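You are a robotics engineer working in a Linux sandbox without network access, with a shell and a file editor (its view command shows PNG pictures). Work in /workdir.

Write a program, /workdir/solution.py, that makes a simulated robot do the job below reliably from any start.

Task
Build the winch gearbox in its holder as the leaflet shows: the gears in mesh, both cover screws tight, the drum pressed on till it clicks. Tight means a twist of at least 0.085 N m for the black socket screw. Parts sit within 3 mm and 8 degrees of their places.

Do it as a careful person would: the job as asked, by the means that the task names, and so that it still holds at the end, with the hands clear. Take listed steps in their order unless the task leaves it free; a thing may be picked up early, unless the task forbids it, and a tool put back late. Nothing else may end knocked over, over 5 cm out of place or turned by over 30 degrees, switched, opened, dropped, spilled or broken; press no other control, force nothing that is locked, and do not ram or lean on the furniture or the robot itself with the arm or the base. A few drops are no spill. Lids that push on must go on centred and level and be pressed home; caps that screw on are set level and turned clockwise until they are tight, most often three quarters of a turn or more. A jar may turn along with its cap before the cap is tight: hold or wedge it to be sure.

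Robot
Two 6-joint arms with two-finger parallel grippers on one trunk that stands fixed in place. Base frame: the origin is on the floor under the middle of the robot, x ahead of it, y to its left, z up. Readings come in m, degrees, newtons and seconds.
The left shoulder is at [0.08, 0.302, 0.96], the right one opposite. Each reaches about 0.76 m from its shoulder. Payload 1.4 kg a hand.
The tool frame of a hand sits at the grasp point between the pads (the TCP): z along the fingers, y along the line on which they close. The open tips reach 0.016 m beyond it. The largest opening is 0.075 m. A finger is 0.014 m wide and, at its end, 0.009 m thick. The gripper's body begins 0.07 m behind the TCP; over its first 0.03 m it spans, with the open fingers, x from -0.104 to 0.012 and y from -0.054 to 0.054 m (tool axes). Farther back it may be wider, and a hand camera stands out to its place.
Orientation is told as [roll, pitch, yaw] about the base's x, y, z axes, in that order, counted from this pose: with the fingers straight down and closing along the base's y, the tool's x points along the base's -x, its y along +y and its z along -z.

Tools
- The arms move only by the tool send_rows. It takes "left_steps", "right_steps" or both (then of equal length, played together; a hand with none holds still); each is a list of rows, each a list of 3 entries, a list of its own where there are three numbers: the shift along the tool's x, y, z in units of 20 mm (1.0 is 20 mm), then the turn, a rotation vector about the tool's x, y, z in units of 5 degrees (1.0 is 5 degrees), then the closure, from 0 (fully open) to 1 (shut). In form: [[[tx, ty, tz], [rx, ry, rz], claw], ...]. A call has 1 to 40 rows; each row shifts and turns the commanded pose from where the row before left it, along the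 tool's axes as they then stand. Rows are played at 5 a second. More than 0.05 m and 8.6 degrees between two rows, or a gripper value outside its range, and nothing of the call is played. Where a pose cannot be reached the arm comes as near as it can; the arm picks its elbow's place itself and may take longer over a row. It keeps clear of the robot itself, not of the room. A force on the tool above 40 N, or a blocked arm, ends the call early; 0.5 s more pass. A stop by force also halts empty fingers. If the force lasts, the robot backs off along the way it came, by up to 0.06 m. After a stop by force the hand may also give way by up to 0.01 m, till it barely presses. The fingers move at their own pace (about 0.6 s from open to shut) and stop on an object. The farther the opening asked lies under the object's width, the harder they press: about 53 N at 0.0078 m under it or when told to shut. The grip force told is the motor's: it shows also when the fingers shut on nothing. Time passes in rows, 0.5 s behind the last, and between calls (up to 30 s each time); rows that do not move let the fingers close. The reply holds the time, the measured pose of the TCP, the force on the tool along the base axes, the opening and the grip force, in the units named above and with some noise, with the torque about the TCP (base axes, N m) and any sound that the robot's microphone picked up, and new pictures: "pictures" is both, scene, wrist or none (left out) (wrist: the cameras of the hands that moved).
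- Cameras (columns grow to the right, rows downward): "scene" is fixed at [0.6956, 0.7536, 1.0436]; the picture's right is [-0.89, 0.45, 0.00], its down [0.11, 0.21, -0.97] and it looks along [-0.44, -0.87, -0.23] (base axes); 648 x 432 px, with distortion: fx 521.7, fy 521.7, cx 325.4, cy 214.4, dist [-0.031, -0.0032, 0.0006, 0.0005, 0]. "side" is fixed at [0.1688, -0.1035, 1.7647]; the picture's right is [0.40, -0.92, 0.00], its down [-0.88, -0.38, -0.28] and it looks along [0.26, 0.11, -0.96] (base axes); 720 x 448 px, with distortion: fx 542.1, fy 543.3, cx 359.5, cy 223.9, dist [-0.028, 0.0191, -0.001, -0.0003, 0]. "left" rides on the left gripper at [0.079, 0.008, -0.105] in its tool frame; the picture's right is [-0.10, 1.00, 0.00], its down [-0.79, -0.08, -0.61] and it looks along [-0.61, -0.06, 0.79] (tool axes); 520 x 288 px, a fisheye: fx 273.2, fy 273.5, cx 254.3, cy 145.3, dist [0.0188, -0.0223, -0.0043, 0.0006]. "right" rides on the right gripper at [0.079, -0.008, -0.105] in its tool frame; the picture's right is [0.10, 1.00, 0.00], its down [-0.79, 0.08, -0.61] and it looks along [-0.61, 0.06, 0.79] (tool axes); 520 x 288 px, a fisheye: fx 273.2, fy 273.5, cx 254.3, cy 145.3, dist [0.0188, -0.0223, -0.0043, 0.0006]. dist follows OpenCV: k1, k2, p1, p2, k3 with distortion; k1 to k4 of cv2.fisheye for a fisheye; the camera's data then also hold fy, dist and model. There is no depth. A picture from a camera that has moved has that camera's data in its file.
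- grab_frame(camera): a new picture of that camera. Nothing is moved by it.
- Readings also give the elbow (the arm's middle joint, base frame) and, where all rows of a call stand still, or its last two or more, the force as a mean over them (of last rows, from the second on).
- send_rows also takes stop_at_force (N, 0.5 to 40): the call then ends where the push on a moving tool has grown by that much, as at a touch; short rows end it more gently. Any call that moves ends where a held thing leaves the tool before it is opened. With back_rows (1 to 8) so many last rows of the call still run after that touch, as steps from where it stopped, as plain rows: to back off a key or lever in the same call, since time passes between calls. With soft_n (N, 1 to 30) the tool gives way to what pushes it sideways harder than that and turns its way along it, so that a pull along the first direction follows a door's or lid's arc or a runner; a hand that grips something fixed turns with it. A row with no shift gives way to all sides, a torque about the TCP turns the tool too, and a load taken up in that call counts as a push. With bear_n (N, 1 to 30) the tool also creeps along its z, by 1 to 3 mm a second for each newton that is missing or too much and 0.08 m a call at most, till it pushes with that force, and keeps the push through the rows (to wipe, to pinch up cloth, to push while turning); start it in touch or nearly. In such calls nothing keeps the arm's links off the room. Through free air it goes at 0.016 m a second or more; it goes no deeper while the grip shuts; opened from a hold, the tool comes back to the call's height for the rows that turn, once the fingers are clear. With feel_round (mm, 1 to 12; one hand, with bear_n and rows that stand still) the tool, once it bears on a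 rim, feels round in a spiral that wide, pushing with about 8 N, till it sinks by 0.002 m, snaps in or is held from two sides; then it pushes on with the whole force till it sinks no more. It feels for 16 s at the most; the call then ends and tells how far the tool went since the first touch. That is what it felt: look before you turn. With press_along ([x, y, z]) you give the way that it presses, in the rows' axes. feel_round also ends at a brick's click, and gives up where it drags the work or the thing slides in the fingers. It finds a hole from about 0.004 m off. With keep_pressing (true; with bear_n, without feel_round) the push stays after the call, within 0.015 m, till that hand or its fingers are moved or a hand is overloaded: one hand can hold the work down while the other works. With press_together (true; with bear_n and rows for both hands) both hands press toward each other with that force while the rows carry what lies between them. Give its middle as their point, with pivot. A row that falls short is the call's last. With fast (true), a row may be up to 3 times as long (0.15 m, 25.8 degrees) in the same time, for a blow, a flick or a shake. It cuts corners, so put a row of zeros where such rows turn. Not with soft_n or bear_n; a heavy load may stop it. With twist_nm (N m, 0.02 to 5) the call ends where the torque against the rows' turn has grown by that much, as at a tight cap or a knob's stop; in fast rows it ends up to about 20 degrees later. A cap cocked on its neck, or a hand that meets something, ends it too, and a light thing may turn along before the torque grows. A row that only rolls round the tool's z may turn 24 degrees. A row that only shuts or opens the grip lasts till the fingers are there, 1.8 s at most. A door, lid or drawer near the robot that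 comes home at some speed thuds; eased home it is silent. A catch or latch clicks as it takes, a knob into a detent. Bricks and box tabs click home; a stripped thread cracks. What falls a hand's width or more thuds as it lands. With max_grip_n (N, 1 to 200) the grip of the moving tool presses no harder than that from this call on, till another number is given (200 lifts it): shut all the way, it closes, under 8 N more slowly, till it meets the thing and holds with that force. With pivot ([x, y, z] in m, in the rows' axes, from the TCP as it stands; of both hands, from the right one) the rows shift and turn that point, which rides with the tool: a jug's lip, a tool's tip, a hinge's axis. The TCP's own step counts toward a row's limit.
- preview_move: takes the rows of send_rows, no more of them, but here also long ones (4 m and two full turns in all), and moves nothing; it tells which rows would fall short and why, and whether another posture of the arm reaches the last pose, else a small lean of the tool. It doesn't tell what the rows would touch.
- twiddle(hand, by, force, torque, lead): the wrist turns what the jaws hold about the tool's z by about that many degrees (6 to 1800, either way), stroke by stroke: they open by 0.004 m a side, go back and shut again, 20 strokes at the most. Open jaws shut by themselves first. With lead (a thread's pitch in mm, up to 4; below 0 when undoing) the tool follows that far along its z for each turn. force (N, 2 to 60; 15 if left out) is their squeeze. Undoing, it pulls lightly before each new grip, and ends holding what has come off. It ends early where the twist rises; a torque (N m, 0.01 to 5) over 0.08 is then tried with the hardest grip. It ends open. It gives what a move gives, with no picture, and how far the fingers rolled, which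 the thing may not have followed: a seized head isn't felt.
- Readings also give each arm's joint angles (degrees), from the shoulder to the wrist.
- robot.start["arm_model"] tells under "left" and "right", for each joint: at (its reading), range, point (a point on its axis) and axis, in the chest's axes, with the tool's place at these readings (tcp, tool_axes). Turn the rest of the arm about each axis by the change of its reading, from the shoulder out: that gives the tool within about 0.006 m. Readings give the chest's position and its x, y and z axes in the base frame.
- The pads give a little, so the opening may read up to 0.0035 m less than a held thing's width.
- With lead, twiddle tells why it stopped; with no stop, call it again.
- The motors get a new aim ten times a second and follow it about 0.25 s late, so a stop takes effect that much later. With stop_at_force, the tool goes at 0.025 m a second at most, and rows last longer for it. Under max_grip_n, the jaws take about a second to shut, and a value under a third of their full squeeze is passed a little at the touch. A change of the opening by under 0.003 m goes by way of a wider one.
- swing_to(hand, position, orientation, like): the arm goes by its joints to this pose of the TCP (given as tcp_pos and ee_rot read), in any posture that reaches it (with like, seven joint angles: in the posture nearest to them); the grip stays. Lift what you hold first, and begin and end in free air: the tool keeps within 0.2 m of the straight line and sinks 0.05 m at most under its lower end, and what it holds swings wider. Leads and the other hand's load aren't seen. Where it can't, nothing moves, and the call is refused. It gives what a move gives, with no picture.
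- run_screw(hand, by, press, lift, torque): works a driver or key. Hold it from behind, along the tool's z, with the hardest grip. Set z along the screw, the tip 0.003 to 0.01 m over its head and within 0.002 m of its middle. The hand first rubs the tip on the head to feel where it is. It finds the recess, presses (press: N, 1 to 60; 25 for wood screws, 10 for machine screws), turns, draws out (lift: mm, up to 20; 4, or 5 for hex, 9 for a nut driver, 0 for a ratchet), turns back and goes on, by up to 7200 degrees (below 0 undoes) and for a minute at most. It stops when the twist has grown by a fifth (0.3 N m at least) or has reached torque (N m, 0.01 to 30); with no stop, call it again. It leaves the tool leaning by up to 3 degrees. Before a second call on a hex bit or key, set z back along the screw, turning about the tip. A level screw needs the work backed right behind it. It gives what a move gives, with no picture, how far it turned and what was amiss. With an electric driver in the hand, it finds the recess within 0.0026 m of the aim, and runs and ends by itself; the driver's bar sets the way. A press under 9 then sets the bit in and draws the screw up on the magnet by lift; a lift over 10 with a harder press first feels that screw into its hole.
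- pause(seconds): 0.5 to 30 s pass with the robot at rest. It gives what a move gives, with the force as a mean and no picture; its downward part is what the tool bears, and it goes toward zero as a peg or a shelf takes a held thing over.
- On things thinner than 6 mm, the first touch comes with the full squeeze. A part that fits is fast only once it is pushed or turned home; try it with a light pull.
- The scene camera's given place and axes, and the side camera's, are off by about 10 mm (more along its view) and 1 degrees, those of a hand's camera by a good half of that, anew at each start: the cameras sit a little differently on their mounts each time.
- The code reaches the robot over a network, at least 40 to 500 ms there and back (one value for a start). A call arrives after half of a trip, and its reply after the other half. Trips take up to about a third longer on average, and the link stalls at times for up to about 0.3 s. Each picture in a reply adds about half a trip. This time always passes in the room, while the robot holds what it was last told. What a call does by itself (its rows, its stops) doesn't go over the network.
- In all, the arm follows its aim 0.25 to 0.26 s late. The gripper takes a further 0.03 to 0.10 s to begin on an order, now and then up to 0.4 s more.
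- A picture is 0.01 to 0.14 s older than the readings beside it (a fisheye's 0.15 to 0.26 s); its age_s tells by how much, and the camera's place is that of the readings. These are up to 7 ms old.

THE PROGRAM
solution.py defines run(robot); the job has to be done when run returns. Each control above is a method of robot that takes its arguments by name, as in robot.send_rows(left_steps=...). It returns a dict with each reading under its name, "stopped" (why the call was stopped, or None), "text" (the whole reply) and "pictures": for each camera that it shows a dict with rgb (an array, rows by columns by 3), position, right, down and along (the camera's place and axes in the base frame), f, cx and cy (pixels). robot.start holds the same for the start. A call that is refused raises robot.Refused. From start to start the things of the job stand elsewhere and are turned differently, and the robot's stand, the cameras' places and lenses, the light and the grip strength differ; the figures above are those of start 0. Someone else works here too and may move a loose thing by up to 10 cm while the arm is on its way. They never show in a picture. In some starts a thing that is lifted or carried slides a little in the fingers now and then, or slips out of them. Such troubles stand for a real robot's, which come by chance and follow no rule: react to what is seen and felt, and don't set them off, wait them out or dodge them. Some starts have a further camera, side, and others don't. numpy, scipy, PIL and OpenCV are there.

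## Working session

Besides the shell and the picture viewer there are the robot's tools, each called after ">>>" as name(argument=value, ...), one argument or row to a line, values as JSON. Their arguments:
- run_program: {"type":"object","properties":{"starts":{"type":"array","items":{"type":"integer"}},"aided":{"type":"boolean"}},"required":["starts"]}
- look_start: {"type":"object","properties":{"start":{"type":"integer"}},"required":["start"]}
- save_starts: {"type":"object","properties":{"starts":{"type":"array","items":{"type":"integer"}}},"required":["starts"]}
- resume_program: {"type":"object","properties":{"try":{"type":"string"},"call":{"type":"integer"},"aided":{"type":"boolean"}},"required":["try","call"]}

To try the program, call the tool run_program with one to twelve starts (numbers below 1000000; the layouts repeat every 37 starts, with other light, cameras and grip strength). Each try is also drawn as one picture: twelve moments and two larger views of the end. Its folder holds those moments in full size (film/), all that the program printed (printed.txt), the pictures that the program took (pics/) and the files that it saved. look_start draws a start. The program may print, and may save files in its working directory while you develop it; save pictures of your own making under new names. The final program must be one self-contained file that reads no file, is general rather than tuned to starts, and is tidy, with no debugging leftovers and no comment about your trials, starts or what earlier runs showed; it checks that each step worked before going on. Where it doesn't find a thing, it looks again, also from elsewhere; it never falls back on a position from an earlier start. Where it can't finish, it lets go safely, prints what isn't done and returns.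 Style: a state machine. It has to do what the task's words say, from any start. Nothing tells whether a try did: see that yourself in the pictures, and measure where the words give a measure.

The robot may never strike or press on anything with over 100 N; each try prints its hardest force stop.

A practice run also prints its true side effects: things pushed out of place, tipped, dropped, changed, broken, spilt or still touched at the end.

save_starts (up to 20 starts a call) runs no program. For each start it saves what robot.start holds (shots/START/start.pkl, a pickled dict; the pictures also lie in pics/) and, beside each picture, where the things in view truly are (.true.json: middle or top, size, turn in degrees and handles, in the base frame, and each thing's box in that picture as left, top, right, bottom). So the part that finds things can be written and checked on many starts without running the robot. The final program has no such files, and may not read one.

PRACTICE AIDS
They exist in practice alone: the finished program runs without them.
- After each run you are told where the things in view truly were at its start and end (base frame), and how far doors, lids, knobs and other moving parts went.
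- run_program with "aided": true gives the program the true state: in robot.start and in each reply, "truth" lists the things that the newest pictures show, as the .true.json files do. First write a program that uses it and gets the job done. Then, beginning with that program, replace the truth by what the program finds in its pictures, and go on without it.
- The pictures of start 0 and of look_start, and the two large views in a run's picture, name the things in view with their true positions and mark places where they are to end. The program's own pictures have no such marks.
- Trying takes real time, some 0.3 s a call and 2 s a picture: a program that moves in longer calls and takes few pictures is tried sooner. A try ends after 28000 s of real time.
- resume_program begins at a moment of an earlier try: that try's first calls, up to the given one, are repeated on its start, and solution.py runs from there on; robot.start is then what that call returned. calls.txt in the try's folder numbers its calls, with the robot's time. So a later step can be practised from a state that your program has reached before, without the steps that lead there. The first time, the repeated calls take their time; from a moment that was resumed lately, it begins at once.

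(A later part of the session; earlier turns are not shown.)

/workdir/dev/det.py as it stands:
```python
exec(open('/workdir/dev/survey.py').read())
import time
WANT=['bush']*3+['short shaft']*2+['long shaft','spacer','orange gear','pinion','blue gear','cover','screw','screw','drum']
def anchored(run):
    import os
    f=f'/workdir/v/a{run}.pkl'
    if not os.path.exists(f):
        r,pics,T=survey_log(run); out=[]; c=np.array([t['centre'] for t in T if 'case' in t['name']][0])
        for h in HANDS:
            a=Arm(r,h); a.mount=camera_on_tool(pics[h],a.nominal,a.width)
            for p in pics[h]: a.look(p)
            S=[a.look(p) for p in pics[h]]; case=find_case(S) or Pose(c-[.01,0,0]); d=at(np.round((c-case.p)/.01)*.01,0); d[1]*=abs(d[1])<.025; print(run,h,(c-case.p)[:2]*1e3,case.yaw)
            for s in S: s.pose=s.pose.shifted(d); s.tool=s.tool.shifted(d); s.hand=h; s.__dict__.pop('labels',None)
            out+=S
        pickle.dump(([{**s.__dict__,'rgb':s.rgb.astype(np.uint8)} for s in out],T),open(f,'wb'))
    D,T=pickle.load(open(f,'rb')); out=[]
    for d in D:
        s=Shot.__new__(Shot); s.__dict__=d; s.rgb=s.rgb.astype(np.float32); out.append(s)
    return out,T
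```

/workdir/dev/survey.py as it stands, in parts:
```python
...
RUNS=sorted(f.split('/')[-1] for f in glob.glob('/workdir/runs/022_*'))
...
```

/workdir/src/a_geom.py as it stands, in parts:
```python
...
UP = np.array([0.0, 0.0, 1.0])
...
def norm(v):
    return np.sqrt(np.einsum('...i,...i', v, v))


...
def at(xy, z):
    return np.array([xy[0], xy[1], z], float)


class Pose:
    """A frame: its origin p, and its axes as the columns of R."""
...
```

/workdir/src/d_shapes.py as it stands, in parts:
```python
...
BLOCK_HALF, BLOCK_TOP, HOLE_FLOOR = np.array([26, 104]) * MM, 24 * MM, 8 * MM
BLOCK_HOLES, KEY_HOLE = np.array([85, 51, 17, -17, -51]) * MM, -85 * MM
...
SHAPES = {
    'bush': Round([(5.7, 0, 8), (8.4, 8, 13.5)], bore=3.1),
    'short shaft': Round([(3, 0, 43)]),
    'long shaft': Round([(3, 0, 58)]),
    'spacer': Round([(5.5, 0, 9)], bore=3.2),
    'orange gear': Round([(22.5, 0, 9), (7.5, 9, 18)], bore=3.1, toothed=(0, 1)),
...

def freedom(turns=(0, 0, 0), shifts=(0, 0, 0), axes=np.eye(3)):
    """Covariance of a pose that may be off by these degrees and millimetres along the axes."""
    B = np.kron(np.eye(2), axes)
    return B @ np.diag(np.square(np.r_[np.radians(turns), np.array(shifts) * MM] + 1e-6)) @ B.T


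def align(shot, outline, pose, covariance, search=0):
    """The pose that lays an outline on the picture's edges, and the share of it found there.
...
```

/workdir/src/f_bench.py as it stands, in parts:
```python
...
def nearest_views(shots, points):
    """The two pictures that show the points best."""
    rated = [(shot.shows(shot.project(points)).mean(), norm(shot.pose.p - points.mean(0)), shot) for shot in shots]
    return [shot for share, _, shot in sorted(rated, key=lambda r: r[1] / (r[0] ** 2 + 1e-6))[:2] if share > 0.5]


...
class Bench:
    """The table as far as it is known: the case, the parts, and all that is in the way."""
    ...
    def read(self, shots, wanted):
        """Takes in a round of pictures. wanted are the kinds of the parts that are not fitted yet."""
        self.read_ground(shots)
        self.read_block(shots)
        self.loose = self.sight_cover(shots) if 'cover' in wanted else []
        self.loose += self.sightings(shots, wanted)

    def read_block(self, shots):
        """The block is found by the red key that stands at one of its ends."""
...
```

```bash
cd /workdir && python3 - <<'EOF'
p='src/d_shapes.py'; s=open(p).read()
s=s.replace('''def freedom(turns''','''def above(shape, level):
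    """The outline of a shape without what lies under a level of its own frame."""
    def outline(eye):
        points, tangents = shape.outline(eye)
        return points[points[:, 2] >= level], tangents[points[:, 2] >= level]
    return outline


def freedom(turns''')
open(p,'w').write(s)
EOF
cat > /tmp/t2.py <<'EOF'
exec(open('/workdir/dev/det.py').read())
cr=[]
for run in [r for r in RUNS if '25' not in r]:
    S,T=anchored(run); B=Bench(); B.read_block(S); o=run[9:]
    for y in BLOCK_HOLES[:4]:
        p=B.block@at((0,y),HOLE_FLOOR); k=[t['name'][:1] for t in T if 'shaft' in t['name'] and norm((p-t['centre'])[:2])<.006]
        V=nearest_views(S,p[None]+UP*.04); o+=f' |{k[0] if k else "-"}'
        for s in V:
            q,sh=align(s,above(SHAPES['short shaft'],.018),Pose(p),freedom((1,1,0),(1,1,0)),1.5)
            o+=f' {sh:.2f}/{align(s,above(SHAPES["long shaft"],.046),q,freedom((.3,.3,0)))[1]:.2f}'
    print(o)
EOF
python3 /tmp/t2.py
```

```text
13 |s 0.63/0.11 0.75/0.38 |s 0.78/0.28 0.69/0.26 |l 0.75/0.34 0.83/0.61 |- 0.20/0.14 0.19/0.11
17 |s 0.85/0.33 0.79/0.21 |s 0.81/0.38 0.85/0.13 |l 0.64/0.71 0.72/0.47 |- 0.30/0.25 0.16/0.46
18 |s 0.69/0.11 |s 0.69/0.33 0.81/0.31 |l 0.84/0.76 0.74/0.55 |- 0.27/0.16 0.27/0.20
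21 |s 0.74/0.23 0.72/0.14 |s 0.74/0.15 0.76/0.23 |l 0.63/0.40 0.82/0.58 |- 0.26/0.38 0.17/0.11
23 |s 0.84/0.26 0.78/0.07 |s 0.82/0.19 0.79/0.25 |l 0.78/0.00 0.71/0.53 |- 0.24/0.08 0.17/0.32
27 |s 0.74/0.11 0.69/0.26 |s 0.78/0.13 0.59/0.27 |l 0.81/0.55 0.85/0.53 |- 0.10/0.42 0.22/0.24
30 |s 0.78/0.30 0.85/0.22 |s 0.74/0.07 0.79/0.23 |l 0.73/0.68 0.77/0.55 |- 0.24/0.18 0.19/0.46
35 |s 0.68/0.37 0.75/0.04 |s 0.61/0.26 0.85/0.18 |l 0.71/0.66 0.76/0.29 |- 0.22/0.17 0.27/0.30
4 |s 0.79/0.26 0.79/0.17 |s 0.79/0.56 0.72/0.22 |l 0.69/0.46 0.80/0.47 |- 0.16/0.34 0.16/0.11
7 |s 0.68/0.26 0.88/0.00 |s 0.69/0.26 0.56/0.19 |l 0.75/0.32 0.82/0.50 |- 0.17/0.28 0.12/0.14
9 |s 0.44/0.27 0.55/0.27 |s 0.64/0.24 0.79/0.50 |l 0.70/0.55 0.64/0.39 |- 0.18/0.23 0.25/0.27
```

```bash
cd /workdir && grep -h "held" runs/02[0-5]_start0/log.txt | cut -c1-150 | head -70
```

```text
  28   59.7 held lifted 0.53 moved [-0.  -0.3 -0.  -0.1 -0.1 -0.2] part [344.7 283.9 768. ] axis [-0.2 -0.1] True
  30   64.8 held  0.48 moved [ 0.   0.6 -0.  -0.3  0.1  0.3] part [317.6  96.6 762.2] axis [-0.4 -0.7] True
  45   88.1 held down 0.24 moved [ 0.  -0.5  0.   0.2  0.  -0. ] part [320.5  98.5 748.4] axis [-0.2  0.6] True
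  56  105.5 held lifted 0.39 moved [ 0.   0.4  0.  -0.7  0.  -0.3] part [223.7  13.3 767. ] axis [ 0.1 -0.3] True
  58  109.1 held  0.47 moved [-0.   0.5  0.   0.1 -0.1  0.1] part [319.8  68.4 763.1] axis [-0.4 -0.7] True
  67  121.1 held down 0.60 moved [ 0.  -0.2 -0.  -0.2 -0.   0.1] part [320.5  68.9 749.5] axis [-0.   0.4] True
  79  141.1 held lifted 0.56 moved [ 0.   0.2 -0.  -0.4 -0.1 -0.4] part [527.3 323.1 767.1] axis [0.4 0. ] True
  81  146.4 held  0.62 moved [ 0.  -0.4 -0.  -0.1 -0.  -0. ] part [322.7  38.7 761.1] axis [-0.3  0. ] True
  90  158.5 held down 0.65 moved [ 0.1  1.3 -0.   0.1  0.   0. ] part [320.7  38.8 748.8] axis [-0.  -0.5] True
 103  179.6 held lifted 0.77 moved [-0.  -0.   0.   1.1 -0.4  0.6] part [478.5 249.9 776.6] axis [-0.  -0.1] True
 105  184.2 held  0.53 moved [ 0.   0.4 -0.  -0.  -0.   0.3] part [321.4  98.8 766.1] axis [-0.3 -0.9] True
    if not work_in(S, a, kind, held, E, R): raise Trouble('not in')
 116  196.4 held down 0.36 moved [-0.   0.1  0.   0.1 -0.4 -0.1] part [322.7  96.3 753.6] axis [-0.4 -0.2] True
 127  216.0 held lifted 0.69 moved [-0.   0.2  0.  -0.1 -0.2  0.2] part [479.  215.8 773.5] axis [ 0.4 -0.2] True
 129  220.1 held  0.63 moved [-0.1 -0.1  0.   1.5 -0.   1. ] part [318.6  71.3 765.6] axis [-0.  -0.7] True
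 138  232.9 held down 0.49 moved [ 0.   0.4 -0.  -1.4 -0.1 -0.4] part [320.1  68.5 746.8] axis [ 0.5 -0.2] True
 151  254.8 held lifted 0.79 moved [ 0.  -0.4 -0.  -0.4 -0.3 -0.3] part [479.2 181.8 774.5] axis [-0.1 -0. ] True
 153  258.6 held  0.79 moved [ 0.3  0.8 -0.   1.2 -0.1  0.4] part [318.2  39.8 767.5] axis [ 0.7 -0.7] True
 162  271.2 held down 0.71 moved [-0.   0.3  0.   0.7 -0.   0.5] part [321.5  38.7 746.9] axis [-0.4 -0.1] True
 173  289.0 held lifted 0.53 moved [ 0.  -1.  -0.  -1.2  0.1 -0.4] part [565.1 117.8 765.9] axis [-0.4  0.8] True
 175  293.5 held  0.49 moved [-0.  -0.3  0.  -0.1  0.   0.4] part [319.2  39.3 818.9] axis [-0.1  0.3] True
 181  306.0 held down 0.15 moved [ 0.  -0.  -0.   0.9  0.1  0.5] part [321.7  39.6 761.3] axis [-0.1  0.3] True
 195  330.5 held lifted 0.31 moved [ 0.   1.1 -0.  -0.4  0.1 -0.5] part [556.1  41.7 769.2] axis [0.5 1.1] True
 197  334.7 held  0.44 moved [-0.   0.3  0.  -0.2 -0.1 -1. ] part [318.3  69.2 806.2] axis [-0.3  0.5] True
 211  360.9 held down 0.39 moved [ 0.  -0.7 -0.   0.4 -0.1 -0.2] part [330.7  80.3 781.7] axis [-0.9 -0.5] True
 223  383.4 held lifted 0.37 moved [-0.  -0.9  0.   0.9 -0.1  0.1] part [414.8 162.7 766.7] axis [-0.8  0.1] True
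 225  388.0 held  0.38 moved [ 0.   0.5 -0.  -0.4 -0.  -0.5] part [320.4  99.6 806.5] axis [-0.2 -0.4] True
 236  407.1 held down 0.33 moved [ 0.  -0.2 -0.   0.1  0.1 -0.3] part [322.4 103.  774.1] axis [-0.1 -0.6] True
 249  429.4 held lifted 0.44 moved [-0.   0.1  0.  -0.1 -0.1 -0.9] part [399.6  20.2 767.5] axis [ 0.1 -0.3] True
 251  432.8 held  0.35 moved [-0.  -0.2  0.   0.1 -0.1 -0.4] part [319.9  39.6 818.7] axis [-0.3 -0.3] True
 260  448.4 held down 0.23 moved [ 0.   0.8 -0.   1.1 -0.   0.1] part [318.8  40.7 772. ] axis [ 0.5 -0.7] True
 195  325.5 held lifted 0.42 moved [ 0.  -0.8 -0.  -0.1 -0.1 -1. ] part [556.7  40.  768.5] axis [-0.5 -0.8] True
 214  362.9 held lifted 0.28 moved [-0.1  0.6  0.   0.3  0.  -1.4] part [400.2  93.3 767.7] axis [-0.6 -0.4] True
 216  367.0 held  0.37 moved [-0.1 -0.8  0.   0.3  0.1 -0.9] part [320.8  69.9 804.3] axis [-0.3  0.7] True
 220  375.7 held down 0.32 moved [-0.   0.4  0.   0.9  0.  -1. ] part [320.7  72.2 765. ] axis [ 0.1 -0.5] True
 232  394.1 held lifted 0.39 moved [-0.  -1.2  0.   0.7  0.   0.5] part [414.6 163.3 766.4] axis [-1.1  0.2] True
 234  398.8 held  0.34 moved [ 0.   0.1 -0.   0.2  0.   0.2] part [321.  101.1 802.7] axis [-0.6 -0.4] True
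 274  456.5 held down 0.34 moved [-0.   0.7  0.   0.   0.   0.1] part [321.  100.3 770.7] axis [ 0.2 -0.7] True
 285  473.4 held lifted 0.35 moved [ 0.  -0.1 -0.  -0.1  0.  -0.5] part [401.3  20.6 765.4] axis [-0.  -0.1] True
 287  476.8 held  0.42 moved [-0.  -0.3  0.   0.1  0.  -0.4] part [320.6  40.7 818.2] axis [-0.6 -0.2] True
 302  500.8 held down 0.27 moved [ 0.  -0.4 -0.   1.3  0.1  0.8] part [319.7  40.8 769.9] axis [-0.   0.2] True
  24   51.6 held lifted 0.27 moved [-0.   0.4  0.  -0.2 -0.2  0.1] part [317.2 181.4 762.7] axis [1.  2.4] True
  26   53.7 held  0.23 moved [-0.  -0.4  0.   0.4 -0.   0.1] part [319.6 189.6 814.2] axis [-0.1  0. ] True
  36   75.0 held down 0.18 moved [ 0.  -0.3 -0.   0.2  0.1  0. ] part [318.1  39.  746.4] axis [-0.  0.] True
  50  101.0 held lifted 0.89 moved [-0.1 -0.5  0.  -0.7 -0.3 -0.4] part [481.9 181.4 777.2] axis [-0.5 -0. ] True
  52  105.1 held  0.81 moved [ 0.1 -0.1 -0.   0.2 -0.1 -0.2] part [318.4  39.8 768. ] axis [-0.1 -0.5] True
  61  118.0 held down 0.74 moved [-0.1 -0.5  0.  -1.7 -0.1 -1.2] part [320.4  38.  750. ] axis [-0.2  0.6] True
  77  142.9 held lifted 0.60 moved [-0.  -0.5  0.  -0.2  0.1 -0.2] part [ 498.5 -104.   776.7] axis [ 0.1 -0.3] True
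  79  147.4 held  0.67 moved [-0.   0.1  0.1 -0.   0.1 -0.3] part [318.5  60.5 816. ] axis [0.1 0.1] True
 115  202.8 held lifted 0.44 moved [-0.  -0.   0.   0.2 -0.2  0.3] part [575.2 192.2 767.3] axis [-0.2 -0.1] True
 117  207.2 held  0.39 moved [ 0.  -0.  -0.  -0.2  0.   0. ] part [321.4 119.4 794.1] axis [-0.5 -0.3] True
 156  266.9 held lifted 0.71 moved [-0.  -0.2  0.  -1.6 -0.3 -1. ] part [555.  280.  766.8] axis [ 0.2 -0.1] True
 158  272.2 held  0.65 moved [-0.  -1.6  0.  -0.   0.   0.3] part [320.1   1.4 794.3] axis [-1.1  1.1] True
 281  517.8 held lifted 0.20 moved [-0.1  1.   0.  -1.3  0.2 -0.4] part [276.6 -81.5 767. ] axis [ 0.4 -1. ] True
 283  521.5 held  0.47 moved [-0.1 -1.5  0.  -1.3  0.  -1.9] part [323.1  38.6 817.2] axis [-1.4  0.6] True
 297  543.5 held pressed 0.41 moved [-0.  -0.   0.   0.5 -0.1 -0.6] part [317.4  36.7 795.5] axis [0.3 0.3] True
```

```bash
cd /workdir && cat runs/025_start0/log.txt | cut -c1-260 | tail -45; sed -n 1,200p ex/common2.py | grep -n "def pick2" -A32 | cut -c1-220
```

```text
 148  251.3 seated screw [320.5 118.  781.6] [-1.4  1.1] 0.33
 148  251.3 plan screw (np.float64(4.666257390918874), 'left', 15, 0, -50, 12, 12)
 153  262.9 screw at [555.  281.2 740. ] 0.53 True tool off [-0.2 -0.3 -0.3 -0.2 -1.5 -0.3]
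 154  265.2 gripped [554.3 278.9 767.5] lag [ 1.4 -1.9  0.1] F [ 0.86 -0.5   1.91] T [0.04, 0.03, 0.01] w 8.70 53.30
 156  266.9 held lifted 0.71 moved [-0.  -0.2  0.  -1.6 -0.3 -1. ] part [555.  280.  766.8] axis [ 0.2 -0.1] True
 158  272.2 held  0.65 moved [-0.  -1.6  0.  -0.   0.   0.3] part [320.1   1.4 794.3] axis [-1.1  1.1] True
 163  279.7    STOP stopped in row 5 (left hand): the force on the tool changed by as much as was asked; the c
 163  279.7    down [ 0.2  0.1 11.1] [ 0.4 -1.5  1.9] [0.06, -0.02, 0.02] ([0.33, -0.006, 0.796], 2, -65.0) stopped in row 5 (left hand): the force on the tool changed by as much as was asked; the commanded pose now lies on the row's line, as far along as the 
 169  287.6    STOP stopped in row 4 (left hand): the force on the tool changed by as much as was asked; the c
 169  287.6    down [-1.4  0.6 10.8] [ 1.3 -0.6  1.7] [0.05, 0.02, 0.03] ([0.329, -0.005, 0.796], 2, -65.0) stopped in row 4 (left hand): the force on the tool changed by as much as was asked; the commanded pose now lies on the row's line, as far along as the 
 175  295.8    STOP stopped in row 5 (left hand): the force on the tool changed by as much as was asked; the c
 175  295.8    down [-0.3  1.1 10.9] [ 1.1 -0.5  0.9] [0.03, 0.07, -0.07] ([0.33, -0.005, 0.796], 2, -66.0) stopped in row 5 (left hand): the force on the tool changed by as much as was asked; the commanded pose now lies on the row's line, as far along as the 
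 182  305.0    let go [ 0.2 -0.1 29.6] [-0.3 -0.1 -1.7] [-0.02, -0.02, 0.0] ([0.333, -0.037, 0.746], 51, -63.0)
 183  305.0 seated screw [320.3   2.1 781.8] [-0.4  0. ] 0.36
 196  327.8    stroke -89 [-1.1  1.   3.2] [ 0.9 -1.5 -0.6] [-0.03, 0.0, 0.06] ([0.333, -0.037, 0.746], 51, -63.0)
 203  344.2    stroke -90 [-2.1  1.5  3.4] [ 4.1 -4.4 -0.5] [0.01, 0.05, 0.02] ([0.333, -0.037, 0.746], 51, -63.0)
 211  362.4    stroke -89 [-0.9  1.3  2.6] [ 3.9 -3.  -0.8] [0.04, 0.03, 0.05] ([0.333, -0.037, 0.746], 51, -63.0)
 219  380.0    stroke -90 [-1.7  1.7  1.9] [ 0.6  0.9 -1.6] [-0.02, -0.04, 0.02] ([0.333, -0.037, 0.746], 51, -63.0)
 225  395.5    stroke -89 [-0.7  1.9  2.1] [-2.1  2.2  0.2] [-0.01, -0.04, 0.04] ([0.333, -0.037, 0.746], 51, -63.0)
 233  413.1    stroke -90 [-1.9  2.1  2. ] [ 3.  -5.   1.1] [0.02, 0.05, 0.06] ([0.333, -0.037, 0.746], 51, -63.0)
 241  430.8    stroke -89 [-0.8  0.6  1.6] [ 3.1 -4.8  1.2] [0.02, 0.05, 0.05] ([0.333, -0.037, 0.746], 51, -63.0)
 249  448.4    stroke -89 [-0.5 -0.2  1.4] [ 2.5 -5.2  3.2] [0.05, 0.01, 0.05] ([0.333, -0.037, 0.746], 51, -63.0)
 254  462.6    stroke -89 [0.1 0.9 1.7] [-2.6  3.2 -0.1] [-0.05, 0.01, 0.04] ([0.333, -0.037, 0.746], 51, -63.0)
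 259  476.7    stroke -89 [0.3 1.2 1.6] [-1.9  3.2  0.6] [-0.02, -0.06, 0.05] ([0.333, -0.037, 0.746], 51, -63.0)
 262  480.1 seated screw [319.8   2.  780.6] [-0.1  1.3] 0.41
 262  480.1 plan drum (np.float64(4.742525257625604), 'right', 10, 35, 50, 12, 8)
 270  496.4 moved
 270  496.4 plan drum (np.float64(4.725104110164424), 'left', 10, -60, -45, 12, 8)
 278  513.8 drum at [275.1 -82.9 740. ] 0.61 True tool off [ 0.2 -0.2 -0.1  0.4  3.9 -2.9]
 279  516.0 gripped [275.7 -82.  764.2] lag [ 1.4 -0.9 -0.8] F [-1.36  1.93  0.03] T [-0.02, -0.02, -0.03] w 28.10 53.40
 281  517.8 held lifted 0.20 moved [-0.1  1.   0.  -1.3  0.2 -0.4] part [276.6 -81.5 767. ] axis [ 0.4 -1. ] True
 283  521.5 held  0.47 moved [-0.1 -1.5  0.  -1.3  0.  -1.9] part [323.1  38.6 817.2] axis [-1.4  0.6] True
 288  529.6    STOP stopped in row 7 (left hand): the force on the tool changed by as much as was asked; the c
 288  529.6    down [-0.7 -0.5 18.1] [-0.2 -0.3  2.6] [0.01, 0.01, -0.01] ([0.329, 0.028, 0.816], 1, -114.0) stopped in row 7 (left hand): the force on the tool changed by as much as was asked; the commanded pose now lies on the row's line, as far along as the
 289  531.4    press [-1.1 -0.6 17.7] [ 0.7 -0.6  3.8] [0.02, 0.05, -0.01] ([0.329, 0.028, 0.816], 1, -114.0)
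 290  533.1    press [-1.  -0.8 17.2] [-1.1  1.4  4.7] [0.05, 0.03, 0.02] ([0.329, 0.028, 0.816], 1, -114.0)
 291  534.8    press [-1.2 -0.7 16.6] [-0.1  0.4  6.6] [0.06, 0.04, 0.01] ([0.329, 0.028, 0.816], 1, -114.0)
 292  536.6    press [-3.1 -1.4 15.5] [-1.4  0.8  7.3] [0.03, 0.05, -0.03] ([0.327, 0.027, 0.815], 1, -114.0)
 293  538.3    press [-6.7 -0.4 12.4] [-2.8  1.8  5. ] [0.02, 0.05, -0.04] ([0.322, 0.027, 0.811], 2, -114.0)
 294  540.0    press [-2.4 -1.9 10.9] [-1.1  0.2  2.8] [-0.01, 0.08, 0.01] ([0.327, 0.025, 0.81], 1, -114.0)
 295  541.8    press [-1.7 -1.8  8.4] [-0.6  0.1  1.4] [-0.01, 0.05, -0.04] ([0.328, 0.026, 0.807], 1, -114.0)
 296  543.5    press [-1.4 -2.3  7.1] [-0.4  0.2  1.5] [0.04, 0.07, 0.0] ([0.328, 0.026, 0.806], 1, -114.0)
 297  543.5 held pressed 0.41 moved [-0.  -0.   0.   0.5 -0.1 -0.6] part [317.4  36.7 795.5] axis [0.3 0.3] True
 300  548.8    end [-2.2 -2.3 38.4] [ 0.2  0.9 -1.7] [-0.05, -0.02, -0.01] ([0.375, 0.021, 0.753], 171, -30.0)
 301  548.8 seated drum [320.1  38.1 785. ] [-0.7  0.5] 0.22
28:def pick2(S, thing, seat, **k):
29-    for _ in range(3):
30-        h, tilt, pyaw, yaw = plan(S, thing, seat, **k); a = S['arms'][h]; kind = thing[0]; sh = SHAPES[kind]; low, dia = GRIPS[kind]
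31-        for b in S['arms'].values():
32-            if b is not a and abs(b.pose.p[1]) < .29: b.move(up(b), Pose([.28, .3 * SIDE[b.hand], .93], attitude(0, 0)))
33-        R = attitude(pyaw, tilt); g = lambda part, h: tip_pose(part.p + UP * (low * MM + h), R); part = Pose(thing[1]); a.claw = 1 - (dia * MM + .012) / OPENING
34-        a.move(up(a), Pose(at(g(part, 0).p, .87), R), g(part, .015)); s = a.look()
35-        part, share = align(s, sh.outline, part, freedom(shifts=(2, 2, 0)), 2)
36-        a.move(g(part, .001), step=.006); a.trim(g(part, 0), .8 * MM); s = a.look()
37-        part, share = align(s, sh.outline, part, freedom(shifts=(1, 1, 0)), 2)
38-        now = np.array(where(kind, (thing[1] - S['off'])[:2])) + S['off'][:2]
39-        if norm(now - thing[1][:2]) > .004: thing[1][:2] = now; L('moved'); continue
40-        L(kind, 'at', mm(part.p), share, s.located, 'tool off', dm(s.tool.minus(g(part, 0)))); zoomed(s, [(sh.outline, part)], kind, 75)
41-        a.set_opening(0); rep(a, 'gripped'); held = a.pose.inv() @ part; held.p[1] = 0
42-        a.shift(UP * .03, step=.008); S['loose'] = [t for t in S['loose'] if t is not thing]
43-        return a, see_held(a, kind, held, 'lifted'), yaw
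44-def truth_of(kind, S, p):
45-    c = [t for t in REC.truth if all(w in t['name'] for w in kind.split())]
46-    t = min(c, key=lambda t: norm(np.array(t['centre']) + S['off'] - p)) if c else None
47-    return t and (t['centre'], t['tilt'], t['yaw'])
48-def fit(S, thing, y, entry, seat, bear=8, wide=2.5, **k):
49-    kind = thing[0]; P = lambda z: S['case'] @ np.array([0, y, z * MM - TABLE])
50-    a, held, yaw = pick2(S, thing, P(seat), **k)
51-    held = hover(S, a, kind, held, P(entry), yaw, .002)
52-    st = lambda n: L('  ', n, mm((a.pose @ held).p), a.force, truth_of(kind, S, P(seat)))
53-    S['held'] = (a, held); checkpoint(S, 'hover ' + kind)
54-    r = a.shift(-UP * .007, step=MM, stop_at_force=4); st('touch' if r['stopped'] else 'free')
55-    if (a.pose @ held).p[2] > (entry - 3) * MM:
56-        r = a.send(a.still(5), bear_n=bear, feel_round=wide, press_along=press_axis(a)); txt(r); st('felt')
57-    r = a.shift(-UP * ((a.pose @ held).p[2] - seat * MM + .004), step=1.5 * MM, stop_at_force=7); st('down'); txt(r)
58-    held = see_held(a, kind, held, 'down')
59-    r = a.set_opening(GRIPS[kind][1] * MM + .005); txt(r); a.shift(UP * .03, step=.008); seated(S, a, kind, y, seat * MM); st('end')
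60-    S['fitted'].append([kind, P(seat)]); checkpoint(S, kind)
```

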